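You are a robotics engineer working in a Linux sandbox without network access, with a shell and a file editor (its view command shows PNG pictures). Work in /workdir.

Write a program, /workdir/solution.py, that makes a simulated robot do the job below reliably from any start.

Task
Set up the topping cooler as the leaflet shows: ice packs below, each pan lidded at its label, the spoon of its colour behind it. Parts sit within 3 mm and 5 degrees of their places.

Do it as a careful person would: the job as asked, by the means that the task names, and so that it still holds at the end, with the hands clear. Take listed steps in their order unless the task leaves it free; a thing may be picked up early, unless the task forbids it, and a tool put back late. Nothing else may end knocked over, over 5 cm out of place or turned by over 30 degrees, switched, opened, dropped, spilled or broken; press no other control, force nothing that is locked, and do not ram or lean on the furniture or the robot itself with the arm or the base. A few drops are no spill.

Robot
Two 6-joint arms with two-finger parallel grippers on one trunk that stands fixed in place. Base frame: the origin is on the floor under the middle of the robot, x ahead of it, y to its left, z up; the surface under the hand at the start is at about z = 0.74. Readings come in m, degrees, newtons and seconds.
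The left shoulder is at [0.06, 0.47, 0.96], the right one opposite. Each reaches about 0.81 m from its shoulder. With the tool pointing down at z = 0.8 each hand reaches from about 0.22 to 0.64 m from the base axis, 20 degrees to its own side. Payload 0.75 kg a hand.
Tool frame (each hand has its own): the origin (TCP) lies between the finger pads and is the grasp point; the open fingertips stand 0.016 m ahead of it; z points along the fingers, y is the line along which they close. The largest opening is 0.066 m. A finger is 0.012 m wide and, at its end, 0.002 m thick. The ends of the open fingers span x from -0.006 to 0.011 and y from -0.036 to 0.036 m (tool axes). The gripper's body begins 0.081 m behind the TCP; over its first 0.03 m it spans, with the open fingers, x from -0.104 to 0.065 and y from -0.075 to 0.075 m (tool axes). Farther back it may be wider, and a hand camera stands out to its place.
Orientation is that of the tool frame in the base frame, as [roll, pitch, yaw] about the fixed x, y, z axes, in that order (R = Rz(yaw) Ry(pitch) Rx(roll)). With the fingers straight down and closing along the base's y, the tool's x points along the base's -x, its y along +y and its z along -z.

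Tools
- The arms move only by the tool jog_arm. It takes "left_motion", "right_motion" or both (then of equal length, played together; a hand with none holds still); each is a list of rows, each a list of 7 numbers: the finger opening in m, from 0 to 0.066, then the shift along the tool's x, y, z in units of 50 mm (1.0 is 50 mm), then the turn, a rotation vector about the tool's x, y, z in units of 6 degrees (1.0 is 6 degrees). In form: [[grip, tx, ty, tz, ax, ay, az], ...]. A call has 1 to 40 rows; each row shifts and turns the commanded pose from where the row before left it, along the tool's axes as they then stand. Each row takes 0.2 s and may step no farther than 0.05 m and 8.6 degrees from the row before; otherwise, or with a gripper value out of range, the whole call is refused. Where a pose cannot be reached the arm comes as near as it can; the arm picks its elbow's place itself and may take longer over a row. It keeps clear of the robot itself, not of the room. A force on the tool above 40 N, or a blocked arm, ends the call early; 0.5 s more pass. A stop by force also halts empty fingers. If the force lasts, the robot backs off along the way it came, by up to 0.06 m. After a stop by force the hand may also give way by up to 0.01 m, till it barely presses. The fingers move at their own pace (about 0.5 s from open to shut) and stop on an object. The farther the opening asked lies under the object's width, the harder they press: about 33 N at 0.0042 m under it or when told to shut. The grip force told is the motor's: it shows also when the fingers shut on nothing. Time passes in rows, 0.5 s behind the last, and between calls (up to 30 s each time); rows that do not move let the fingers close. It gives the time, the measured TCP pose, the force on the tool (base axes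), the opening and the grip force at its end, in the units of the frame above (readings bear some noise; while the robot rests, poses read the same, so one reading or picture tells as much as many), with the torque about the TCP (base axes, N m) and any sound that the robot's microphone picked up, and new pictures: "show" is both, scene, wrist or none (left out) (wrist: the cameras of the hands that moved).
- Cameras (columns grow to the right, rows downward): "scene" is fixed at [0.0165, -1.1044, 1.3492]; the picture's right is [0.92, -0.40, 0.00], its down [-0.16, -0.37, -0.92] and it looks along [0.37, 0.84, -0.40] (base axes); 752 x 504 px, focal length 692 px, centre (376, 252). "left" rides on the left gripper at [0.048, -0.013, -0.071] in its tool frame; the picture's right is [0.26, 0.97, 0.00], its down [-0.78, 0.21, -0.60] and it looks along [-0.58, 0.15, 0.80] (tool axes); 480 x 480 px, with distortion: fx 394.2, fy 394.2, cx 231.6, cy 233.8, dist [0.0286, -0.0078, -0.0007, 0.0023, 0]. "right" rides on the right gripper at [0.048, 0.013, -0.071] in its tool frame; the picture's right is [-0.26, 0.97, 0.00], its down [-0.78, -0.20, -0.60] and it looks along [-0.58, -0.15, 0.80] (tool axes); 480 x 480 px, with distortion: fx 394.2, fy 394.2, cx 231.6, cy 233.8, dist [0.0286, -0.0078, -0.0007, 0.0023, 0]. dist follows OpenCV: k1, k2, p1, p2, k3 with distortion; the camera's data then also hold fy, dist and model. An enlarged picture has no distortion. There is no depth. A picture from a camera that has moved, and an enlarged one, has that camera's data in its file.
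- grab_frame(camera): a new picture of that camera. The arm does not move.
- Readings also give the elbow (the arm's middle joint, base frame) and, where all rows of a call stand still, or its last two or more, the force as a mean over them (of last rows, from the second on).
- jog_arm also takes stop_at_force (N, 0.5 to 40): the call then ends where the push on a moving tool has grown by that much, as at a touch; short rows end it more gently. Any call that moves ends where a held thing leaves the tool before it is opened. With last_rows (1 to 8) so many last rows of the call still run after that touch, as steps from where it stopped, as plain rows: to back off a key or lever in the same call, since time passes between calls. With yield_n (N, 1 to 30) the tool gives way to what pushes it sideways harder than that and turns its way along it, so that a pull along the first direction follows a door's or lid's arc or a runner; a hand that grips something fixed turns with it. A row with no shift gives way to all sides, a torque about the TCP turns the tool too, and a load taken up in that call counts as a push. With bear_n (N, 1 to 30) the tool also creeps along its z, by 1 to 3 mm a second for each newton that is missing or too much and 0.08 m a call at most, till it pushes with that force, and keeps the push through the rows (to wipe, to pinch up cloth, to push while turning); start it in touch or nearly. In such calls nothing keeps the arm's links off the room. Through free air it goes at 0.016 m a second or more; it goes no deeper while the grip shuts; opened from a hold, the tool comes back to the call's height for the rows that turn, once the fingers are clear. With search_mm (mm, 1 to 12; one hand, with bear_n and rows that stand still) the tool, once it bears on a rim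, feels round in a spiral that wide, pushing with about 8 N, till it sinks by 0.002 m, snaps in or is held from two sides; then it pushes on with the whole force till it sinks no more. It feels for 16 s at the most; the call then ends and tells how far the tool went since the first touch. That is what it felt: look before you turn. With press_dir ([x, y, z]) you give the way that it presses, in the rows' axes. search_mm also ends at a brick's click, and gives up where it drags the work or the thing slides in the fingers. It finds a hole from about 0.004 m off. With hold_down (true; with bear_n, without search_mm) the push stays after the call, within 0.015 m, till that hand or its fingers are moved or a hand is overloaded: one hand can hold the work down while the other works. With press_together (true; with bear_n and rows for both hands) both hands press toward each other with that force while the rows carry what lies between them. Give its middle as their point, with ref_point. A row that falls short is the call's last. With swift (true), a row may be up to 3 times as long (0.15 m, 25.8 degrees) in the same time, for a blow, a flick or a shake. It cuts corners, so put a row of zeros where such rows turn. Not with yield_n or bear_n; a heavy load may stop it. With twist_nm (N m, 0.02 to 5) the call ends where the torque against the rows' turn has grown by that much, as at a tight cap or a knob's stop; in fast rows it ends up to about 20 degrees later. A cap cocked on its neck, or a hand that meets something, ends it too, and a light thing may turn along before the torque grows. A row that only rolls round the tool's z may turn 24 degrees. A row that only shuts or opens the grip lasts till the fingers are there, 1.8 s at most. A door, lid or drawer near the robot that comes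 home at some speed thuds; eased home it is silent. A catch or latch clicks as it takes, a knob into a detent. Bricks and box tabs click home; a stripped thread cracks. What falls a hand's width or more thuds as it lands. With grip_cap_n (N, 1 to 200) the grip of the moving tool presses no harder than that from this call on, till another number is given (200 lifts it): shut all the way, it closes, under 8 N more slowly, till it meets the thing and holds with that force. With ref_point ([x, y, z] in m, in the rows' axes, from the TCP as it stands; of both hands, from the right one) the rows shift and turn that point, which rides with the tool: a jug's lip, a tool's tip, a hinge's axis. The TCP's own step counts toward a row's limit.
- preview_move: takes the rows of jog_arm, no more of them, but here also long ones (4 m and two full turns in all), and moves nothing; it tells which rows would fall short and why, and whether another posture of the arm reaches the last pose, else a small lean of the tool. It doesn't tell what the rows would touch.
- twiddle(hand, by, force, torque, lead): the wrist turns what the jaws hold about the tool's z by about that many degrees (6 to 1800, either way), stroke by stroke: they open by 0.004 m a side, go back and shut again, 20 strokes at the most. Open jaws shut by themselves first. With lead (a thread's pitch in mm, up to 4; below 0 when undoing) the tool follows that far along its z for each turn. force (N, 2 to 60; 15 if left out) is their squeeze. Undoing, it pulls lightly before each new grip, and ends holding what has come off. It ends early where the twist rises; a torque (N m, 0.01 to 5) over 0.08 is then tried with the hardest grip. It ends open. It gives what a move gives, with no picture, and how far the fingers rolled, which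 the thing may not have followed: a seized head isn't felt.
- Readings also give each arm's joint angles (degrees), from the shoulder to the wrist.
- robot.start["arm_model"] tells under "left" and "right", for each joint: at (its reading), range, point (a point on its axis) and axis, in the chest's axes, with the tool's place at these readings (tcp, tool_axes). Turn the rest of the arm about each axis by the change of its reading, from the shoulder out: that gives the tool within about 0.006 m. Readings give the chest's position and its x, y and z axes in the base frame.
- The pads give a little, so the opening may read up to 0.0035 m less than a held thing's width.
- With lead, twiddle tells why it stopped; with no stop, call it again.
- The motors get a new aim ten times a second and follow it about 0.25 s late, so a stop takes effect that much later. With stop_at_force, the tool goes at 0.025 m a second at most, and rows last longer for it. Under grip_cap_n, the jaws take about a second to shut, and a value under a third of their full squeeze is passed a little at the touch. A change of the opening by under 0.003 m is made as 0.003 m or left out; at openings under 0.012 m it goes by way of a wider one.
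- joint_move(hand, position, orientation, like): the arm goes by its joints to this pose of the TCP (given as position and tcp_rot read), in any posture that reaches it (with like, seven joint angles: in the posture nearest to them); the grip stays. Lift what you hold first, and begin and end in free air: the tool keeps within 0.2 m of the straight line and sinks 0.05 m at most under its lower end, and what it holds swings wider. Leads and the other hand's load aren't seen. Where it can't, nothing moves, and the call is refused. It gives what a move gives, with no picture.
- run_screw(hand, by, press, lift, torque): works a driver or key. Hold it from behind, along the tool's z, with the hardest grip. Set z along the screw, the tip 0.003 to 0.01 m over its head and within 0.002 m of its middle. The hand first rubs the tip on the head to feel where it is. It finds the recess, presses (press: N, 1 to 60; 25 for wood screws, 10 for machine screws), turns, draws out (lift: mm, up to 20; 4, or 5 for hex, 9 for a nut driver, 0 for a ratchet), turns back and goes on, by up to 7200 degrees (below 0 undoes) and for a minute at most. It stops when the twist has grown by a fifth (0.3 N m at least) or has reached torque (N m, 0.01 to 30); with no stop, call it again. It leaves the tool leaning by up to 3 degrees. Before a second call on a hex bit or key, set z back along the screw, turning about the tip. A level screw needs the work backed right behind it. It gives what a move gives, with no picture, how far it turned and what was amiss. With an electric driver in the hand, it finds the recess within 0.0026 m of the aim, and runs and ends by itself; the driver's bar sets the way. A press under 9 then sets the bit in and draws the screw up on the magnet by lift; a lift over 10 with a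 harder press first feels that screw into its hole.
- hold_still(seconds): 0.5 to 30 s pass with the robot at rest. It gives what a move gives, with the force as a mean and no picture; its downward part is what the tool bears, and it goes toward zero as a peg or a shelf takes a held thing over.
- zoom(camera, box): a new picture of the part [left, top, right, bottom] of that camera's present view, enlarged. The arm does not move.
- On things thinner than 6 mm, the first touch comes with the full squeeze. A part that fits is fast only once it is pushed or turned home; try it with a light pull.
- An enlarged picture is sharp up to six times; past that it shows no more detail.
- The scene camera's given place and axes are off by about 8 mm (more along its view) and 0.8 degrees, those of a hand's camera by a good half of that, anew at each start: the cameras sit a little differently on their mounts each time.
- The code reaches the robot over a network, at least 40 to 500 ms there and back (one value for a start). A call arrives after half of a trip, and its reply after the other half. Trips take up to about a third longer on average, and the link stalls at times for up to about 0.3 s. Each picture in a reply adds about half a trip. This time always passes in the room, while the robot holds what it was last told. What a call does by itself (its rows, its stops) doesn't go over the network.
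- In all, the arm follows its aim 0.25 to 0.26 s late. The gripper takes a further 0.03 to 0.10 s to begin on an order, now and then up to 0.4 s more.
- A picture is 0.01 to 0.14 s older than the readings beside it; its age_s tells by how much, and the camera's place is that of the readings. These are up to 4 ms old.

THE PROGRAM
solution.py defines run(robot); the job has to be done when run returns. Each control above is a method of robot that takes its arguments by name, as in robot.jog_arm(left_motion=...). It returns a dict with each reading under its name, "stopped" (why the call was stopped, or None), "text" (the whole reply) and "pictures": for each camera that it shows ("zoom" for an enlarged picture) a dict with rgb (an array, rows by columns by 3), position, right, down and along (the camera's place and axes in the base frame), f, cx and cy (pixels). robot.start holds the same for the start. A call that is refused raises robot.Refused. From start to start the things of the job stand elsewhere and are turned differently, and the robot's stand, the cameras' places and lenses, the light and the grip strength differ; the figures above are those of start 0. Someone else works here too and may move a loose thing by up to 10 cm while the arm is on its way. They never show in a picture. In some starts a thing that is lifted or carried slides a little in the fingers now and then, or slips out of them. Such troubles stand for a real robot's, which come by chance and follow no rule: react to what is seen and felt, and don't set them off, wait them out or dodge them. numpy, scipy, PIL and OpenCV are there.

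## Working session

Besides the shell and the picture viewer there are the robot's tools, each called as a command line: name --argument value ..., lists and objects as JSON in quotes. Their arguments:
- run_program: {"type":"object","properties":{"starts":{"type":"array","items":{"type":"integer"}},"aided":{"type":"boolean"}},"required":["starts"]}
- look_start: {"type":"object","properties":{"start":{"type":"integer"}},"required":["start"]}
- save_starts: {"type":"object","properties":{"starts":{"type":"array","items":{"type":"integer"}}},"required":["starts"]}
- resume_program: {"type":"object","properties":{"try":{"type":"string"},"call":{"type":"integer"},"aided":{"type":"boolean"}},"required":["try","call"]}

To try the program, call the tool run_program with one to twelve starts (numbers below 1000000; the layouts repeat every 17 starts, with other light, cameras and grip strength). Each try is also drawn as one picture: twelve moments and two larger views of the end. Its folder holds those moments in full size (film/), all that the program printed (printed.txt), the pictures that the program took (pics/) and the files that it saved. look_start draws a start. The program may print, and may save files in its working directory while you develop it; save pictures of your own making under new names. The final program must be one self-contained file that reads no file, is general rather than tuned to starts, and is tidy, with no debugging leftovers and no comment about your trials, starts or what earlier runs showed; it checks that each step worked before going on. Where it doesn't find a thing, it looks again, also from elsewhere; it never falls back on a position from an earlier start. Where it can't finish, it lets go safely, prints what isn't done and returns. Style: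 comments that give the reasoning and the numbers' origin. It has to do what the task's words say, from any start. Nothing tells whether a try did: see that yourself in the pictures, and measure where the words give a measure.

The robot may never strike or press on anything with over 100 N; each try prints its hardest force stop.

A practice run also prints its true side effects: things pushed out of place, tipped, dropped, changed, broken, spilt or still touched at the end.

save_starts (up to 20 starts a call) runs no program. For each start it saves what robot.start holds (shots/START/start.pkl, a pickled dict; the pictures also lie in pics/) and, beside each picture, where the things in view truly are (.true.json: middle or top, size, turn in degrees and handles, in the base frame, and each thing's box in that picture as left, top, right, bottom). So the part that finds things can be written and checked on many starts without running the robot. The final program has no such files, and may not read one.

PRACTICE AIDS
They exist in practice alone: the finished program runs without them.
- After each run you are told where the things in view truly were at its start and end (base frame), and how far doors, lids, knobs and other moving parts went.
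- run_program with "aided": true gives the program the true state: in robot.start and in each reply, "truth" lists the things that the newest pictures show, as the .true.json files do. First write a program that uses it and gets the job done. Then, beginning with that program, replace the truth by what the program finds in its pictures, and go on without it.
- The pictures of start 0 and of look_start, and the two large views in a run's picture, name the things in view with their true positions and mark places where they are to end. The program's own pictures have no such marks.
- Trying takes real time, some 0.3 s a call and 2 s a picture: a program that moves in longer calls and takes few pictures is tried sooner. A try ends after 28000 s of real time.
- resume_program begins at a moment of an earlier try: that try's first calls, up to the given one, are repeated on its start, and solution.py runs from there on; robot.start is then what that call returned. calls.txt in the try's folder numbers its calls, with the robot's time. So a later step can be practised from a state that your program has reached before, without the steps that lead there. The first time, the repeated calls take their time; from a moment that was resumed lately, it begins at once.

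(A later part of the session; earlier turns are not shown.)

```bash
cd /workdir && wc -l src/*.py && cat src/p9b_job.py
```

```text
   151 src/p1_geometry.py
   225 src/p2_shapes.py
    79 src/p3_belief.py
   177 src/p4_vision.py
   218 src/p5_arm.py
   399 src/p6_world.py
   368 src/p7_search.py
   276 src/p8_plan.py
   276 src/p9a_hands.py
   389 src/p9b_job.py
  2558 total
# ---------------------------------------------------------------------------- the job

LIMIT = 2.9     # mm; the task allows 3
RADIUS = 0.145  # from the cooler's middle to its corners
LEANING = 2.1 * MM      # a spoon leans back against its slot, which puts its middle this far off


def match_colours(shares):
    """The order of the three colours that suits three sightings best; None if one is unclear."""
    if None in shares:
        return None
    order = max(itertools.permutations(COLOURS), key=lambda o: sum(s[c] for s, c in zip(shares, o)))
    return order if all(s[c] > 0.3 for s, c in zip(shares, order)) else None


def cheapest(drags):
    """Stance and end of the cheapest of some (cost, stance, end); None for both if there is none."""
    return min(drags, key=lambda d: d[0], default=(0, None, None))[1:]


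class Job:
    def __init__(self, robot):
        self.world = World(robot)
        self.faults = (Trouble, robot.Refused, ValueError, np.linalg.LinAlgError)
        self.cooler, self.views = None, []
        self.seats, self.under = {}, {}     # for each part, in order: its seat, and the parts it covers

    # ---- getting to know the counter

    def in_turn(self, look):
        """The pictures that look(arm) takes with each empty hand, while the other is parked."""
        world, views = self.world, []
        for arm in world.arms.values():
            if not arm.load:
                world.home(world.other(arm))
                views += look(arm)
                world.home(arm)
        return views

    def look_again(self, attempt):
        """New pictures of the whole counter, from other places with each attempt."""
        def look(arm):
            views = look_round(self.world, arm, (0, 0.06, -0.05)[attempt])
            return views + (look_down(self.world, arm, self.cooler) if self.seats and self.cooler.found() else [])
        self.views = self.in_turn(look)

    def insist(self, what, find):
        """The result of find() on the pictures at hand, or else on new ones."""
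        for attempt in (1, 2, None):
            found = find()
            if found:
                return found
            if attempt is None:
                raise Trouble(f'{what() if callable(what) else what} cannot be found')
            self.look_again(attempt)

    def search(self, thing, views):
        return locate(self.world, views, thing, on_counter(self.world, views, thing))

    def calibrate(self):
        """Calibrate cameras and arms on the cooler, anew if it does not stand still meanwhile."""
        world = self.world
        self.cooler = cooler = world.add('cooler', None, NOWHERE, sigmas(1, 1))
        blank = world.belief.snapshot()
        for attempt in range(3):
            world.belief.restore(blank)
            first = world.picture('scene')
            self.look_again(attempt)
            if not all(calibrate_mount(world, arm, self.views) for arm in world.arms.values()):
                continue
            ignorant = world.belief.snapshot()
            # Till the arms are calibrated, their pictures disagree by centimetres.
            if not any(self.search(cooler, [v for v in self.views if v.camera == name]) for name in world.arms):
                continue
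            close = self.in_turn(lambda arm: look_all_round(world, arm, cooler.pose()[:3, 3] + UP * 0.05, 6))
            if (calibrate_arms(world, cooler, self.views + close, ignorant) and calibrate_scene(world, cooler)
                    and measure(world, [first], cooler, np.zeros(6)) is not False):
                return close
        raise Trouble('the arms cannot be calibrated on the cooler')

    def discover(self):
        """Find the leaflet and the loose things.  What is found no longer confuses the search for
        the rest, so each set of pictures is gone through twice."""
        wanted = ([('leaflet', None), ('frame', None)] + [('pan', colour) for colour in COLOURS]
                  + [('ice pack', None)] * 2 + [('stand', None)] + [('lid', None)] * 3)
        missing = [self.world.add(kind, colour, NOWHERE, sigmas(1, 1)) for kind, colour in wanted]

        def find():
            for _ in range(2):
                missing[:] = [thing for thing in missing if not self.search(thing, self.views)]
            return not missing
        self.insist(lambda: ', '.join(f'the {thing.name}' for thing in missing), find)

    def find_spoons(self, stand):
        """The spoons stand in the three slots of their stand, 5 mm up, and lean back by 5 degrees."""
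        world = self.world
        if np.cos(yaw_of(stand.pose())) < 0:    # the stand looks the same from both sides; the spoons face the robot
            world.hand_over(stand, None, standing(1, 0.5), stand.pose() @ HALF_TURN)
        slots = [stand.pose() @ pose(np.array([x - 1.7, 0, 5]) * MM, rot_y(5 * DEG)) for x in (-45, 0, 45)]
        handle = np.array([(0, y, z) for y in (-2, 0, 2) for z in range(60, 125, 6)]) * MM
        colours = self.insist("the spoons' colours", lambda: match_colours(
            [colour_at(world, self.views, apply(T, handle)) for T in slots]))
        for colour, T in zip(colours, slots):
            world.hand_over(world.add('spoon', colour, T, sigmas(1, 1)), stand, sigmas(1, 1.5))

    def survey(self):
        """Find everything, read the labels, and give each part its seat."""
        world, close = self.world, self.calibrate()
        self.discover()
        self.find_spoons(world.all('stand')[0])
        world.ceiling = TABLE

        # The coloured bands lie 12 mm over and under a label's middle.
        places = (-PITCH, 0, PITCH)
        bands = [np.array([(-90.7, y + k, z) for k in range(-28, 29, 7) for z in (33, 57)]) * MM for y in places]
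        labels = self.insist("the labels' colours", lambda: match_colours(
            [colour_at(world, self.views + close, apply(self.cooler.pose(), band)) for band in bands]))

        def row(kind, x, ys, z, yaw=0):
            # Of parts that are all alike the nearest go first, which clears the way to the others.
            things = sorted(world.all(kind), key=lambda t: labels.index(t.colour) if t.colour else t.pose()[0, 3])
            self.seats.update({t: pose(np.array([x, y, z]) * MM, rot_z(yaw * DEG)) for t, y in zip(things, ys)})
            return things

        packs = row('ice pack', WELL, (-58, 58), FLOOR, 90)
        frame, = row('frame', WELL, (0,), LEDGE, 90)
        pans = row('pan', WELL, places, LEDGE - 22)
        lids = row('lid', WELL, places, LEDGE + 32)
        row('spoon', SLOTS, places, SLOT_FLOOR)
        self.under = {frame: packs, **{pan: [frame] for pan in pans}, **{lid: [pan] for lid, pan in zip(lids, pans)}}

    # ---- when something goes wrong

    def back_off(self):
        """Bring hands that are down among the things straight up, and give stopped arms a known command."""
        world = self.world
        for arm in world.arms.values():
            for _ in range(4):
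                above = shifted(arm.tool(), UP * 0.025)
                q = arm.ik(above, arm.bend())
                room = world.room(arm, arm.true_joints(), world.obstacles(), world.keep_off(world.other(arm)))
                if room > 0.012 or q is None or not arm.allowed(q, arm.SPARE / 2):
                    break
                world.slide(arm, above)
            if not arm.synced:
                world.synchronise(arm)

    def guesses(self, thing, last):
        """Where a lost thing may be.  A part may also have fallen on its seat, back into its slot, or
        on top of something; the likeliest such place is looked at from close by."""
        world = self.world
        found = on_counter(world, self.views, thing)
        if thing not in self.seats:
            return [(last, standing(3, 2))] + found
        aside = [from_aside(world, self.cooler, 0.4)]
        place = apply(tumbled(world, self.views + aside, thing, last[:3, 3], 0.24)[0][0], thing.shape.middle)
        self.views += self.in_turn(lambda arm: look_all_round(world, arm, place, 2))
        views = self.views + aside
        for T in (last, thing.taken_from, self.cooler.pose() @ self.seats[thing]):
            shares = colour_at(world, views, apply(T, coloured_points(thing)), thing)
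            if shares and shares[colour_of(thing)] > 0.5:
                found.append((T, sigmas(2, 3)))
        return found + tumbled(world, views, thing, place, 0.08)

    def find_again(self, thing):
        world, last = self.world, thing.pose()
        world.hand_over(thing, None, sigmas(1, 1), NOWHERE)
        thing.proof *= 0.96     # it may be the light that is poor
        world.ceiling = world.CEILING
        self.look_again(0)

        def find():
            guesses = self.guesses(thing, last)
            return locate(world, self.views, thing, guesses)
        self.insist(f'the {thing.name}', find)
        world.ceiling = TABLE
        if thing.kind == 'stand' and thing.pose()[:3, 0] @ last[:3, 0] < 0:
            world.hand_over(thing, None, standing(1, 0.5), thing.pose() @ HALF_TURN)
        for holder in [self.cooler] + world.all('stand') if thing in self.seats else ():
            over = apply(inv(holder.pose()) @ thing.pose(), thing.shape.middle) - holder.shape.middle
            if (np.abs(over) < holder.shape.bounds[1] - holder.shape.middle)[:2].all():
                world.hand_over(thing, holder, sigmas(0.5, 0.7))

    def recover(self, trouble):
        """Get clear and find what is lost.  That may run into trouble of its own."""
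        lost = []
        for _ in range(4):
            print(f'{trouble}; trying again')
            if isinstance(trouble, Lost) and trouble.thing not in lost:
                lost.append(trouble.thing)
            try:
                self.back_off()
                while lost:
                    self.find_again(lost[0])
                    lost.pop(0)
                return
            except Trouble as further:
                trouble = further
        raise trouble

    def finish(self):
        """Set down what a hand holds, and park both."""
        world = self.world
        for arm in world.arms.values():
            for _ in range(3):
                try:
                    self.back_off()
                    if arm.load:
                        world.ceiling = TABLE
                        put(world, arm.load, Planner(world, arm.load, []).plan([], 0).give)
                    world.home(arm)
                    break
                except self.faults as trouble:
                    print(trouble)

    # ---- the cooler

    def awkwardness(self, place):
        """What the hardest spoon would cost to put in, with the cooler at that place and otherwise complete."""
        worst = 0
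        for spoon in self.world.all('spoon'):
            planner = Planner(self.world, spoon, [])
            planner.obstacles = [(t.shape, inv(place @ T)) for t, T in [(self.cooler, np.eye(4)), *self.seats.items()]
                                 if t is not spoon]
            gives = planner.gives(releases('spoon', place @ self.seats[spoon]), planner.grips)
            # Out of reach, the nearer to a shoulder the better.
            far = min(np.linalg.norm((place @ self.seats[spoon])[:3, 3] - arm.shoulder) for arm in self.world.arms.values())
            worst = max(worst, min([s.cost + s.grip.cost for s in gives], default=50 * far))
        return worst

    def better_move(self):
        """The shift and turn of the cooler that is most worth its while, also if only 4/5 of it is made.
        It stays well inside the 50 mm and 30 degrees that the task allows."""
        C, best, planner = self.cooler.pose(), np.zeros(6), Planner(self.world, self.cooler, [])
        bound = self.awkwardness(C)
        for length, angle, yaw in itertools.product((0.02, 0.028, 0.036), (0, -25, 25, -50, 50), range(-21, 22, 7)):
            move = np.r_[-length * rot_z(angle * DEG)[:, 0], 0, 0, yaw * DEG]
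            cost = 0.5 + 60 * length + abs(yaw) / 10
            if cost + 1.5 < bound and planner.slides_freely(C @ twist(move)):       # no spoon costs less than 1.5
                cost += max(self.awkwardness(C @ twist(move * share)) for share in (0.8, 1))
                if cost < bound:
                    bound, best = cost, move
        return best

    def pulls(self, move, setbacks):
        """(cost, stance, pose at the end) for the pulls that do most of a move of the cooler.

        It slides on its corners, RADIUS from its middle, so a pull turns it by lever x shift / RADIUS^2.
        """
        planner, wanted = Planner(self.world, self.cooler, setbacks), move[[0, 1, 5]] * (1, 1, RADIUS)
        for stance in planner.takes(1000):
            x, y = apply(stance.grip.tool, TIPS)[:2] / RADIUS
            locked = unit((y, -x, 1))       # the way that it cannot be moved by this grip
            made = wanted - locked * (locked @ wanted)
            end = stance.thing @ twist(np.r_[made[:2], 0, 0, 0, made[2] / RADIUS])
            if np.linalg.norm(made) > 5 * MM and planner.keeps_hold(stance, end) and planner.slides_freely(end):
                yield abs(locked @ wanted) / (3 * MM) + stance.cost, stance, end

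    def draw_near(self):
        """The spoon slots lie at the very end of the arms' reach, or beyond it, where the arms are
        limp.  So the empty cooler is drawn a little nearer if that helps much."""
        world, cooler, setbacks = self.world, self.cooler, []
        place = cooler.pose() @ twist(self.better_move())
        enough = self.awkwardness(place) + 0.7
        for _ in range(8):
            move = between(cooler.pose(), place)
            if np.linalg.norm(move[:2]) < 9 * MM and abs(move[5]) < 6 * DEG and self.awkwardness(cooler.pose()) < enough:
                return
            stance, end = cheapest(self.pulls(move, setbacks))
            if stance is None:
                return
            try:
                if drag(world, cooler, stance, end):
                    inspect(world, stance.arm, cooler)
            except Trouble as trouble:
                setbacks.append((stance.joints, 4))
                self.recover(trouble)
                if apart(place, cooler.pose())[0] > 0.05:       # someone has put it elsewhere
                    place = cooler.pose() @ twist(self.better_move())
                    enough = self.awkwardness(place) + 0.7

    # ---- the parts

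    def offset(self, thing):
        """How far a part's middle is off its place, in the cooler's axes, and by how much the part is turned."""
        T, seat, middle = inv(self.cooler.pose()) @ thing.pose(), self.seats[thing], thing.shape.middle
        turns = (np.eye(4),) if thing.kind == 'spoon' else (np.eye(4), HALF_TURN)
        return apply(T, middle) - apply(seat, middle), min(apart(seat @ turn, T)[1] for turn in turns)

    def base(self, thing):
        """A lid has to suit both the cooler and its pan, so this is how far its pan is off."""
        return self.offset(self.under[thing][0])[0] * (1, 1, 0) if thing.kind == 'lid' else np.zeros(3)

    def seated(self, thing, limit):
        """Is a part within that many mm and 4.5 degrees?  Up to 1.5 mm of height are the cameras' error."""
        way, angle = self.offset(thing)
        way[2] = max(abs(way[2]) - 1.5 * MM, 0)
        if thing.kind == 'spoon' and abs(way[0] - LEANING) < 1.2 * MM:
            way[0] = LEANING
        distance = max(np.linalg.norm(way), np.linalg.norm(way - self.base(thing)))
        return thing.holder is self.cooler and distance < limit * MM and angle < 4.5 * DEG

    def bring(self, thing):
        """Take a part and put it down, as often as it takes to have it on its seat.

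        Of the task's 3 mm, one is at first kept for the measurement's error and for nudges by later
        parts.  Less for a spoon, which has to lean 2 mm back against its slot.
        """
        world, seat, setbacks = self.world, self.seats[thing], []
        limit, failures = 2.2 if thing.kind == 'spoon' else 1.8, 0
        for attempt in range(40):
            if self.seated(thing, min(limit, LIMIT)):
                return
            if not thing.in_hand():
                failures = 0
                if thing.holder is None and self.wanting()[0] is not thing:
                    return      # an earlier part has been knocked off its seat
            # A part that is wedged, or twice does not go in, is set aside and taken anew.
            aside = failures > 1 or wedged(thing)
            targets = [] if aside else releases(thing.kind, self.cooler.pose() @ shifted(seat, self.base(thing) / 2))
            planner = Planner(world, thing, setbacks)
            leg = planner.plan(targets, patience=5 + attempt)
            if leg:
                stance = leg.give if thing.in_hand() else leg.take
            else:
                stance, end = cheapest(planner.fetches())
                if stance is None or sum(cost for _, cost in setbacks) > 20:
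                    raise Trouble(f'no hand can take the {thing.name}')
            try:
                if not leg:
                    if drag(world, thing, stance, end):
                        setbacks.append((stance.joints, 4))
                        look_at_part(world, stance.arm, thing, 1)
                elif not thing.in_hand():
                    take(world, thing, stance)
                elif leg.final:
                    put(world, thing, stance, self.cooler, seat)
                    setbacks.append((stance.joints, 0.5))
                    limit += 0.25
                    inspect(world, stance.arm, self.cooler, thing)
                else:
                    put(world, thing, stance)
                    look_at_part(world, stance.arm, thing, 1)
                    if failures > 1:
                        inspect(world, stance.arm, self.cooler)
            except Trouble as trouble:
                setbacks.append((stance.joints, 1 if isinstance(trouble, Lost) else 4))
                failures += 1
                self.recover(trouble)
        raise Trouble(f'the {thing.name} could not be seated')

    def unfinished(self):
        return [thing for thing in self.seats if not self.seated(thing, LIMIT)]

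    def wanting(self):
        """The parts, in their order, that are off their seats and that nothing covers yet."""
        covered = [t for top, under in self.under.items() if top.holder is self.cooler for t in under]
        return [thing for thing in self.unfinished() if thing not in covered or thing.holder is not self.cooler]

    def work(self):
        """Bring each part in its turn, and again if it is pushed off while nothing covers it yet.
        When all are in, each hand has a last look."""
        world, inspectors = self.world, []
        self.draw_near()
        for _ in range(3 * len(self.seats)):
            if self.wanting():
                self.bring(self.wanting()[0])
                inspectors = list(world.arms.values())
            elif inspectors:
                arm = inspectors.pop()
                try:
                    world.home(world.other(arm))
                    inspect(world, arm, self.cooler)
                except Trouble as trouble:
                    self.recover(trouble)


def run(robot):
    job = Job(robot)
    try:
        job.survey()
        job.work()
    except job.faults as trouble:
        print(f'Giving up: {trouble}')
    job.finish()
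    if not job.seats:
        print('Not done: nothing has been put into the cooler')
    elif job.unfinished():
        print('Not done, as they are not in their places:', ', '.join(thing.name for thing in job.unfinished()))
```

```bash
cd /workdir && cat src/p9a_hands.py
```

```text
# ---------------------------------------------------------------------------- measuring parts

# How a part may lie off its grip, along and about the tool's axes: the flat pads square it up, but
# it can swing about the line between them, and slide along them.
GRIPPED = sigmas(np.array([1.5, 0.4, 1.5]), np.array([1.0, 3, 1.0]))
SLID = sigmas(np.array([6, 0.6, 6]), np.array([1.5, 9, 1.5]))
SWUNG = sigmas(np.array([8, 2, 8]), np.array([5, 20, 5]))


def measure(world, views, thing, *doubts, limp=None):
    """Measure a thing afresh, granting it the first of the doubts, or a later one if that fits
    clearly better.  They hold about the fingertips if it is held, else in level axes.  With the
    later ones, the arm 'limp' may also be farther off than usual.  The first view may settle on
    the wrong one of two close edges, so the views are tried in both orders.

    False, with nothing changed, if it does not show there; None if too little of it is in sight to tell.
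    """
    before, needed, outcome, hidden = world.belief.snapshot(), thing.proof, None, True
    about = (inv(thing.estimate.value) @ pose(TIPS * 0.6) if thing.in_hand()
             else pose(rotation=thing.pose()[:3, :3].T))
    for doubt, order in itertools.product(doubts, (1, -1)[:len(views)]):
        world.belief.forget(thing.estimate, doubt, about, keep=1)
        if limp and doubt is not doubts[0]:
            world.belief.forget(limp.sway, 3 * Arm.SWAY, keep=1)
        fits = [fit for fit in (world.fit(view, thing, learn=True) for view in views[::order]) if fit]
        hidden = hidden and all(fit.count < 40 for fit in fits)
        if any(fit.support > SUPPORT[thing.kind] for fit in fits):
            counts, supports = np.array([(fit.count, fit.support) for fit in fits]).T
            score = np.average(supports, weights=np.sqrt(counts))
            if score > needed:
                # With more freedom some more edges are met by chance, the more so the fewer there are.
                needed, outcome = score + 0.03 + 0.4 / np.sqrt(counts.sum()), world.belief.snapshot()
        world.belief.restore(before)
        if needed > 0.75:       # nothing will fit clearly better
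            break
    world.belief.restore(outcome or before)
    return True if outcome else None if hidden else False


def apart(A, B):
    """Distance and angle between two poses."""
    step = between(A, B)
    return np.linalg.norm(step[:3]), np.linalg.norm(step[3:])


def look_at_holder(world, views, holder, but=None):
    """Measure the cooler or the stand, which is loose too, and the parts that are in it."""
    doubts = standing(0.3, 0.08), standing(0.3, 0.08), standing(4, 2)
    if measure(world, views[::-1], holder, *doubts, limp=world.arms[views[0].camera]) is False:
        raise Lost(holder)
    for part in world.things:
        if part.holder is holder and part is not but:
            measure(world, views[:1], part, sigmas(np.array([0.2, 0.2, 0]), np.array([0, 0, 0.1])))


def doubts_in_holder(thing, share):
    """A part on its seat can only shift and turn, a spoon also lean; a part off its seat may lie anyhow."""
    level = sigmas(np.array([1.5, 1.5, 0.1]), np.array([0.1, 0.1, 2]))
    return (sigmas(1.5, 2) if thing.kind == 'spoon' else level) * share, sigmas(2, 3), sigmas(4, 8)


def look_at_part(world, arm, thing, share):
    """Measure a thing that is not held, after what it stands in.

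    From close by the hand sees only a few of the cooler's many parallel edges, so there the scene
    camera has to look too.
    """
    views, doubts = [world.picture(arm.name)], (standing(2, 2) * share, standing(7, 7))
    if (thing.holder or thing).kind == 'cooler':
        views.append(from_aside(world, thing))
    if thing.holder:
        look_at_holder(world, views, thing.holder, thing)
        doubts = doubts_in_holder(thing, share)
    seen = measure(world, views, thing, *doubts)
    if seen is False or (seen is None and not thing.holder):
        raise Lost(thing)


def look_at_load(world, arm, share, cooler=None):
    """Measure the part in the fingers, and with it the cooler, so that the arm's errors cancel.
    False if the part does not show there."""
    thing, views = arm.load, [world.picture(arm.name)]
    if cooler:
        views.append(from_aside(world, thing))
        look_at_holder(world, views, cooler)
    seen = measure(world, views, thing, GRIPPED * share, SLID / 2, SLID, limp=arm)
    return seen is not False or bool(measure(world, views, thing, SWUNG))


def inspect(world, arm, cooler, latest=None):
    """Measure the parts in the cooler; the latest must show.  The scene camera looks along the
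    cooler, so a hand looks from above or, to see if the spoons lean sideways, from the front."""
    parts = sorted((t for t in world.things if t.holder is cooler), key=lambda t: -t.rank)
    views = look_down(world, arm, cooler, 0.18 * any(part.kind == 'spoon' for part in parts)) or [world.picture(arm.name)]
    views.insert(0, from_aside(world, cooler, 0.27))
    if not measure(world, views, cooler, standing(1, 0.3), standing(4, 2)):
        raise Lost(cooler)
    for part in parts:
        if part is latest:
            if not measure(world, views, part, *doubts_in_holder(part, 1)):
                raise Lost(part)
        elif part.kind not in ('lid', 'spoon'):
            measure(world, views, part, doubts_in_holder(part, 0.3)[0])
        elif measure(world, views, part, *doubts_in_holder(part, 0.3)) is False:
            raise Lost(part)    # these lie on top, where a falling part may knock them off


# ---------------------------------------------------------------------------- taking and placing

def descend(world, arm, over, start, end):
    """Go down from one height to another in stages, lest the hand stray or lean on something."""
    for height in np.linspace(start, end, int((start - end) / (13 * MM)) + 2)[1:]:
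        if world.settle(arm, over(height), 1.6 * MM, 3) > 4 * MM and world.settle(arm, over(height), 3 * MM, 2) > 4 * MM:
            raise Blocked(f'something is in the way of the {arm.name} hand')


def squared(T, grip, tool):
    """The pose that a part at T takes as the flat pads close on it: square to them, and centred."""
    middle, across = apply(T @ grip.tool, TIPS), tool[:3, 1]
    turn = np.cross((T @ grip.tool)[:3, 1], across)
    centring = across * ((tool[:3, 3] - middle) @ across)
    return pose(middle + centring, rot(unit(turn) * np.arcsin(np.linalg.norm(turn)))) @ shifted(T, -middle)


def grasp(world, thing, stance):
    """Shut the fingers on a thing.  False, with the hand over its place, if it is not as the plan had it."""
    arm, grip = stance.arm, stance.grip
    approach = inv(stance.thing) @ arm.fk(stance.joints)

    def over(height):
        return shifted(thing.pose() @ approach, UP * height)

    def as_planned(share):
        look_at_part(world, arm, thing, share)
        distance, angle = apart(stance.thing, thing.pose())
        return distance < 6 * MM and angle < 6 * DEG

    world.home(world.other(arm))
    world.set_fingers(arm, grip.opening)
    world.travel(arm, arm.ik(over(LOOK), np.sign(stance.joints[4])))
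    if not as_planned(1):
        return False
    world.settle(arm, over(NEAR), 2 * MM, 4)
    if not as_planned(0.4):
        return False
    world.settle(arm, over(NEAR), 1.6 * MM, 4)
    descend(world, arm, over, NEAR, 0)
    if not as_planned(0.4):
        rise(world, arm)
        return False
    world.settle(arm, over(0), 1.6 * MM, 3)
    world.set_fingers(arm, 0)
    # The pads give by up to 3.5 mm; a part that is gripped askew reads wider.
    if not grip.width - 6 * MM < arm.opening < (grip.width + grip.opening) / 2:
        world.set_fingers(arm, grip.opening)
        raise Lost(thing, 'was missed by the fingers')
    return True


def rise(world, arm):
    """Take the open fingers up, slowly while they are still beside what they held."""
    start = arm.tool()
    world.slide(arm, shifted(start, UP * NEAR), 8 * MM)
    world.slide(arm, shifted(start, UP * LOOK))


def drag(world, thing, stance, place):
    """Slide a thing over the counter to another place.  False if it is not as the plan had it."""
    if not grasp(world, thing, stance):
        return False
    arm, bias = stance.arm, stance.arm.bias
    T, start = thing.pose(), arm.tool()
    end = place @ inv(stance.thing) @ start
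    try:
        world.slide(arm, end, 3 * MM)
        world.settle(arm, end, 4 * MM, 9)
        # The arm is sprung by the pull; left so, it would jerk as the fingers open.
        arm.bias, arm.sense = bias, np.zeros(6)
        world.follow(arm, [arm.true_joints()])
    finally:
        arm.bias, T = bias, arm.tool() @ inv(start) @ T
        world.hand_over(thing, None, standing(3, 3), on_table(*T[:2, 3], yaw_of(T)))
        world.set_fingers(arm, stance.grip.opening)
    rise(world, arm)
    return True


def take(world, thing, stance):
    """Pick a part up, if it is as the plan had it."""
    arm, grip = stance.arm, stance.grip
    if not grasp(world, thing, stance):
        return
    T, tool, lift = thing.pose(), arm.tool(), ENTRY[thing.kind][0] * MM if thing.holder else 0.03
    world.hand_over(thing, arm, sigmas(0.3, 0.3), squared(T, grip, tool))
    arm.grip = grip._replace()
    world.slide(arm, shifted(tool, UP * lift))
    if not look_at_load(world, arm, 1):
        thing.estimate.value = inv(tool) @ T        # it may be wedged just as it lay
        look_at_load(world, arm, 1)


def wedged(thing):
    """Is a held part more than 8 degrees off square?  The pads then hold it by its corners only."""
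    return thing.in_hand() and np.abs(thing.estimate.value[1, :2]).max() < np.cos(8 * DEG)


def let_go(world, arm, holder):
    """Open the fingers, as wide as there is room, and rise clear."""
    obstacles, kind, grip = world.obstacles(), arm.load.kind, arm.grip
    world.hand_over(arm.load, holder, sigmas(0.5, 0.5))
    roomy = world.distances(arm.body(arm.true_joints(), grip.opening)[0], obstacles, floor=False).min() > 3 * MM
    if kind == 'spoon' and holder:
        # It stands on a round tip, and only friction on the slot's back rim keeps it from tipping
        # sideways.  So the fingers first guide it, with 1.2 mm of play, till it has sunk against that.
        world.set_fingers(arm, grip.width + 2.4 * MM)
        world.robot.hold_still(seconds=1)
    world.set_fingers(arm, grip.opening if roomy else grip.width + SLACK)
    rise(world, arm)


def sunk(thing, rest):
    """Where a part that is let go comes to lie: as high and as level as at 'rest'."""
    T, middle = thing.pose(), thing.shape.middle
    turn = T[:3, :3] @ rest[:3, :3].T
    R = rot_z(np.arctan2(turn[1, 0], turn[0, 0])) @ rest[:3, :3]
    return pose(np.r_[apply(T, middle)[:2], apply(rest, middle)[2]] - R @ middle, R)


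def put(world, thing, stance, cooler=None, seat=None):
    """Set a held part down: on its seat in the cooler, or else on the counter."""
    arm = thing.holder
    local = inv(cooler.pose()) @ stance.thing if cooler else None

    def goal():
        return cooler.pose() @ local if cooler else stance.thing

    def over(height):
        # A spoon's tip is at its front face; it is aimed 2 mm back, toward the slot's middle.
        back = np.clip((height - 0.04) / 0.015, 0, 1) * 2 * MM * (thing.kind == 'spoon')
        return shifted(goal() @ pose((back, 0, 0)), UP * height) @ inv(thing.estimate.value)

    def look(share):
        if not look_at_load(world, arm, share, cooler) and cooler:
            thing.proof *= 0.98     # it may be the light that is poor
            raise Trouble(f'the {thing.name} does not show in the fingers')

    high, low, hover = np.array(ENTRY[thing.kind] if cooler else (30, 12, 1.2)) * MM
    world.home(world.other(arm))
    world.travel(arm, arm.ik(over(high), np.sign(stance.joints[4])))
    look(0.4)
    if cooler:
        world.settle(arm, over((high + low) / 2), 2 * MM, 4)
        world.settle(arm, over(low), 1.5 * MM, 4)
        look(0.2)
    world.settle(arm, over(low), (1.2 if cooler else 2) * MM, 12)
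    # What is learnt while the part may rub on its guides does not hold for the way back.
    bias = arm.bias
    try:
        descend(world, arm, over, low, hover)
        for _ in range(3 if cooler else 0):
            world.settle(arm, over(hover), 1.0 * MM, 5)
            look(0.2)
            # If the part rests on something, each degree more of lead presses it with some 20 N.
            if world.settle(arm, over(hover), 1.3 * MM, 0) < 1.3 * MM or np.abs(arm.bias - bias)[:3].max() > 0.8 * DEG:
                break
    except Blocked:
        if cooler:      # else the part has met the counter early, and may as well be let go
            raise
    finally:
        arm.bias = bias
    rest = goal() if cooler is None else cooler.pose() @ seat
    rest = sunk(thing, rest @ pose(rotation=rot_y(2 * DEG)) if cooler and thing.kind == 'spoon' else rest)
    let_go(world, arm, cooler)
    world.hand_over(thing, cooler, sigmas(0.3, 0.2), rest)
```

```bash
cd /workdir && cat src/p5_arm.py src/p3_belief.py
```

```text
# ---------------------------------------------------------------------------- one arm

Reading = namedtuple('Reading', 'joints opening')


class Arm:
    """Kinematics, body and control of one arm.

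    Joints: waist, shoulder, elbow, forearm roll, wrist pitch, wrist roll.  'Read' angles are what
    the motors tell; true angles add an offset that is fixed for a start and a small sway that
    changes as the arm moves.
    """

    UPPER, FORE, HAND = np.array([0.05955, 0, 0.3]), 0.3, 0.2       # link lengths of the arm model
    # The joints' ranges less a reserve for their lag.  The elbow is straight at 11 degrees; under
    # 30 the height of the hand can no longer be controlled to a few mm.
    LOW = np.array([-170, -98, 30, -170, -100, -170]) * DEG
    HIGH = np.array([170, 68.5, 170, 170, 122, 170]) * DEG
    SPARE = np.array([3, 3, 14, 3, 3, 3]) * DEG     # by how much they may be passed on the way
    OFFSET = np.array([0.7, 0.8, 0.8, 3.5, 3.5, 4.0]) * DEG
    SWAY = np.array([0.06, 0.08, 0.1, 0.17, 0.17, 0.17]) * DEG
    FINE = np.array([0.03, 0.04, 0.06, 0.1, 0.1, 0.15]) * DEG       # worth 0.3 mm at the part

    def __init__(self, robot, belief, name):
        self.robot, self.belief, self.name = robot, belief, name
        self.side = 1 if name == 'left' else -1
        self.shoulder = np.array([0.06, 0.47 * self.side, 0.96])
        self.offset = belief.new(np.zeros(6), self.OFFSET)
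        self.sway = belief.new(np.zeros(6), self.SWAY)
        self.joints, self.skins = None, {}
        self.sense, self.bias, self.fix = np.zeros((3, 6))
        self.note(robot.start)
        # The camera's given place on the hand, and its true one, which is off most along the view.
        self.given_mount = inv(self.read_pose(robot.start)) @ camera_pose(robot.start['pictures'][name])
        self.mount = belief.new(self.given_mount, sigmas(np.array([3, 3, 6]), 0.45))
        self.command, self.synced = self.fk(self.joints), False
        self.order, self.load, self.grip = OPEN, None, None     # opening asked for, thing held, and how

    # ---- geometry

    def frames(self, q):
        """Poses of the upper arm, the forearm and the tool."""
        upper = pose(self.shoulder, rot_z(q[0]) @ rot_y(q[1]))
        fore = upper @ pose(self.UPPER, rot_y(q[2]))
        R = fore[:3, :3] @ rot_z(q[3]) @ rot_y(q[4]) @ rot_z(q[5])
        return upper, fore, pose(fore[:3, 3] + fore[:3, 2] * self.FORE + R[:, 2] * self.HAND, R)

    def fk(self, q):
        return self.frames(q)[2]

    def wrist(self, T):
        """The wrist's place, from the shoulder."""
        return T[:3, 3] - self.HAND * T[:3, 2] - self.shoulder

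    def ik(self, T, bend):
        """Joint angles with the wrist bent down (1) or up (-1); None beyond the reach."""
        w, upper = self.wrist(T), np.linalg.norm(self.UPPER)
        d = np.linalg.norm(w)
        if not 0.05 < d < upper + self.FORE - 1e-4:
            return None
        waist, rise = np.arctan2(w[1], w[0]), np.arcsin(w[2] / d)
        at_shoulder = np.arccos((upper ** 2 + d * d - self.FORE ** 2) / (2 * upper * d))
        at_wrist = np.arccos((self.FORE ** 2 + d * d - upper ** 2) / (2 * self.FORE * d))
        shoulder = np.arctan2(self.UPPER[2], self.UPPER[0]) - rise - at_shoulder
        forearm = np.pi / 2 - rise + at_wrist
        M = (rot_z(waist) @ rot_y(forearm)).T @ T[:3, :3]
        return np.array([waist, shoulder, forearm - shoulder, np.arctan2(bend * M[1, 2], bend * M[0, 2]),
                         bend * np.arccos(np.clip(M[2, 2], -1, 1)), np.arctan2(bend * M[2, 1], -bend * M[2, 0])])

    def allowed(self, q, excess=0.0):
        read = q - self.offset.value
        return bool((read > self.LOW - excess).all() and (read < self.HIGH + excess).all())

    def reach(self, T, bend):
        """Joint angles for working at T, or None.  A nearly straight wrist makes the rolls whirl."""
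        q = self.ik(T, bend)
        return q if q is not None and self.allowed(q) and abs(q[4] - self.offset.value[4]) > 14 * DEG else None

    def finger_blocks(self, opening):
        blocks = [[[[finger_point(side, opening, depth, across, outer) for depth in span] for across in (-1, 1)]
                   for outer in (False, True)] for side in (-1, 1) for span in ((0, 14), (14, 46), (46, 62))]
        return list(np.array(blocks) * MM)

    def hand_blocks(self, opening):
        """Fingers, their carriages, the rail and its plate, the camera, the motor, the bracket
        opposite the camera, and the wrist."""
        half, y = opening / MM / 2, -13 * self.side
        boxes = [((-24, half + 9, -76), (28, half + 24, -46)), ((-24, -half - 24, -76), (28, -half - 9, -46)),
                 ((-16, -76, -101), (24, 76, -76)), ((-30, -76, -102), (36, 76, -96)),
                 ((24, y - 13, -97), (67, y + 13, -69)), ((-30, -36, -150), (36, 36, -102)),
                 ((-108, -23, -145), (-30, 23, -99)), ((-30, -36, -225), (30, 36, -150))]
        return self.finger_blocks(opening) + [corners(*box) * MM for box in boxes]

    UPPER_BLOCK = corners((-40, -45, -30), (75, 45, 330)) * MM
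    FORE_BLOCK = corners((-33, -38, -30), (33, 38, 310)) * MM
    FORE_SKIN = skin(FORE_BLOCK, 22 * MM)

    def blocks(self, q, opening):
        upper, fore, tool = self.frames(q)
        return ([apply(tool, b) for b in self.hand_blocks(opening)]
                + [apply(fore, self.FORE_BLOCK), apply(upper, self.UPPER_BLOCK)])

    def body(self, q, opening):
        """Points on hand and forearm, and the margin that each needs: none at the fingertips,
        whose place is known best, and up to 5 mm farther back."""
        key = round(opening / MM)
        if key not in self.skins:
            spacing = [8] * 6 + [14] * 6 + [20] * 2
            points = np.concatenate([skin(b, s * MM) for b, s in zip(self.hand_blocks(key * MM), spacing)])
            margin = np.r_[np.clip((4 * MM - points[:, 2]) * 0.05, 0, 5 * MM), np.full(len(self.FORE_SKIN), 5 * MM)]
            self.skins[key] = points, margin
        points, margin = self.skins[key]
        _, fore, tool = self.frames(q)
        return np.r_[apply(tool, points), apply(fore, self.FORE_SKIN)], margin

    # ---- readings

    def read_pose(self, reply):
        R = Rotation.from_euler('xyz', reply[self.name + '_tcp_rot'], degrees=True).as_matrix()
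        return pose(reply[self.name + '_position'], R)

    def note(self, reply):
        mirror = np.array([-self.side, 1, 1, -self.side, 1, -self.side])
        rough = np.array(reply[self.name + '_joint angles'])[[0, 1, 3, 4, 5, 6]] * mirror * DEG
        joints = self.refined(self.read_pose(reply), rough) + self.fix
        if self.joints is not None:
            self.unsettle(np.exp(-np.linalg.norm(joints - self.joints) / (40 * DEG)))
        self.joints, self.opening = joints, reply[self.name + '_gripper_width']

    def note_picture(self, picture):
        """A picture's pose differs from the readings by a fraction of a mm.  Things are measured
        from the pictures, so the readings are brought in line with the latest."""
        joints = self.refined(camera_pose(picture) @ inv(self.given_mount), self.joints)
        self.fix = np.clip(self.fix + joints - self.joints, -0.3 * DEG, 0.3 * DEG)
        self.joints = joints

    def refined(self, T, rough):
        """The joint readings come in steps of 0.1 degree, a mm at the tool; the pose is finer."""
        fine = self.ik(T, np.sign(rough[4]))
        return fine if fine is not None and np.abs(fine - rough).max() < 2.5 * DEG else rough

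    def unsettle(self, keep):
        self.sway.value = self.sway.value * keep
        self.belief.forget(self.sway, self.SWAY * np.sqrt(1 - keep ** 2), keep=keep)

    def true_joints(self, read=None):
        return (self.joints if read is None else read) + self.offset.value + self.sway.value

    def tool(self, read=None):
        return self.fk(self.true_joints(read))

    def pose(self, readings=None):
        return self.tool(readings and readings[self.name].joints)

    def unknowns(self):
        return [self.offset, self.sway]

    def bend(self):
        return 1 if self.true_joints()[4] >= 0 else -1

    # ---- control

    def lag(self, q):
        """How far each joint's command must lead the joint.

        A joint sticks within a band that widens and sinks with the weight it carries, so the
        lead depends on the way it turns.  What this misses is learnt as bias.
        """
        _, fore, tool = self.frames(q)
        out = rot_z(q[0])[:, 0]
        elbow, wrist = (fore[:3, 3] - self.shoulder) @ out, self.wrist(tool) @ out
        hand = 0.063 * tool[:3, 2] @ out
        weight = np.array([0, 0.75 * elbow + 1.05 * wrist + hand, 1.05 * (wrist - elbow) + hand, 0, 0, 0])   # kg m
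        band = np.array([0.27, 0, 0, 0.17, 0.12, 0.4]) + np.array([0, 1.17, 1.3, 0, 0, 0]) * np.abs(weight)
        return (self.sense * band - 1.88 * weight) * DEG + self.bias

    def rows_to(self, aim):
        """Rows from the present command to a new one, within a row's limits of 0.05 m and 8.6 degrees."""
        step = between(self.command, aim)
        n = int(max(np.linalg.norm(step[:3]) / 0.045, np.linalg.norm(step[3:]) / (8 * DEG))) + 1
        self.command = aim
        return [[self.order, *(rot(step[3:] * k / n).T @ step[:3] / n / 0.05), *(step[3:] / n / (6 * DEG))]
                for k in range(n)]

    def rows_along(self, path):
        error, turning_point, rows = self.offset.value + self.sway.value, self.true_joints(), []
        for q in path:
            turned = np.abs(q - turning_point) > self.FINE
            self.sense = np.where(turned, np.sign(q - turning_point), self.sense)
            turning_point = np.where(turned, q, turning_point)
            rows += self.rows_to(self.fk(q - error + self.lag(q)))
        return rows

    def learn(self, goal, gain):
        """Correct the lead by a share of what is missing at the goal."""
        missing = np.clip(goal - self.true_joints(), -1.5 * DEG, 1.5 * DEG)
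        self.bias = np.clip(self.bias + gain * missing, -3 * DEG, 3 * DEG)

    def marks(self):
        """The points, in tool axes, whose places count: the load's corners, else the fingertips."""
        if self.load:
            return apply(self.load.estimate.value, self.load.shape.corners)
        return np.array([[0, -self.opening / 2, 16 * MM], [0, self.opening / 2, 16 * MM]])

    def miss(self, T, q):
        """For each mark, the way from posture q to the tool pose T.  Height counts half, as the
        parts' play is sideways."""
        return (apply(T, self.marks()) - apply(self.fk(q), self.marks())) * (1, 1, 0.5)

    def corrected(self, T):
        """The posture that brings the marks to T with little turning.  Each turn brings new scatter,
        so one that moves the marks by under 20 mm a radian is not worth making."""
        q = self.true_joints()
        miss = self.miss(T, q)
        J = np.array([(miss - self.miss(T, q + d)).ravel() / 1e-5 for d in np.eye(6) * 1e-5])
        return q + np.linalg.solve(J @ J.T + len(miss) * 0.02 ** 2 * np.eye(6), J @ miss.ravel())


# ---------------------------------------------------------------------------- estimation

class Unknown:
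    """Six estimated numbers: a pose (corrected in its own axes) or six joint angles."""

    def __init__(self, value, index):
        self.value, self.index = value, index

    def plus(self, d):
        return self.value + d if self.value.ndim == 1 else self.value @ twist(d)


class Belief:
    """A Kalman filter over the arms' errors, the cameras' mounts and the things' poses."""

    # What is left of a picture's pose when all else is right: the readings' own unsteadiness.
    JITTER = np.diag(sigmas(0.12, 0.04) ** 2)

    def __init__(self):
        self.cov, self.unknowns = np.zeros((0, 0)), []

    def new(self, value, sigma):
        unknown = Unknown(value, np.arange(6) + len(self.cov))
        self.cov = block_diag(self.cov, np.diag(np.square(sigma)))
        self.unknowns.append(unknown)
        return unknown

    def forget(self, unknown, sigma, about=np.eye(4), keep=0.0):
        """Let an unknown change by sigma, keeping that share of what is known of it.

        For a pose, sigma holds in the axes and about the origin of the frame 'about'.
        """
        R, p = about[:3, :3], about[:3, 3]
        A = np.block([[R, np.cross(p, R.T).T], [np.zeros((3, 3)), R]])
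        self.cov[unknown.index] *= keep
        self.cov[:, unknown.index] *= keep
        self.cov[np.ix_(unknown.index, unknown.index)] += A @ np.diag(np.square(sigma)) @ A.T

    def snapshot(self):
        return self.cov.copy(), [(unknown, unknown.value) for unknown in self.unknowns]

    def restore(self, snapshot):
        self.cov, self.unknowns = snapshot[0].copy(), [unknown for unknown, _ in snapshot[1]]
        for unknown, value in snapshot[1]:
            unknown.value = value

    def linearise(self, model, unknowns):
        """The pose that model() gives, and how it changes with everything estimated."""
        M, J = model(), np.zeros((6, len(self.cov)))
        back = inv(M)
        for unknown in unknowns:
            saved = unknown.value
            for column, d in zip(unknown.index, np.eye(6) * 1e-5):
                unknown.value = unknown.plus(d)
                D = back @ model()
                J[:, column] = np.array([*D[:3, 3], D[2, 1], D[0, 2], D[1, 0]]) / 1e-5
                unknown.value = saved
        return M, J

    def expect(self, model, unknowns):
        M, J = self.linearise(model, unknowns)
        return M, J @ self.cov @ J.T + self.JITTER

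    def fuse(self, model, unknowns, found, information):
        """Take in a fit.  It has weighed the expectation already, so the state is moved onto it."""
        saved = [u.value for u in self.unknowns]
        step = np.zeros(len(self.cov))
        for _ in range(3):
            M, J = self.linearise(model, unknowns)
            PJ = self.cov @ J.T
            C = J @ PJ + self.JITTER
            step = PJ @ np.linalg.solve(C, between(M, found) + J @ step)
            for unknown, value in zip(self.unknowns, saved):
                unknown.value = value
                unknown.value = unknown.plus(step[unknown.index])
        self.cov -= PJ @ np.linalg.solve(np.eye(6) + information @ C, information) @ PJ.T
        self.cov = (self.cov + self.cov.T) / 2
```

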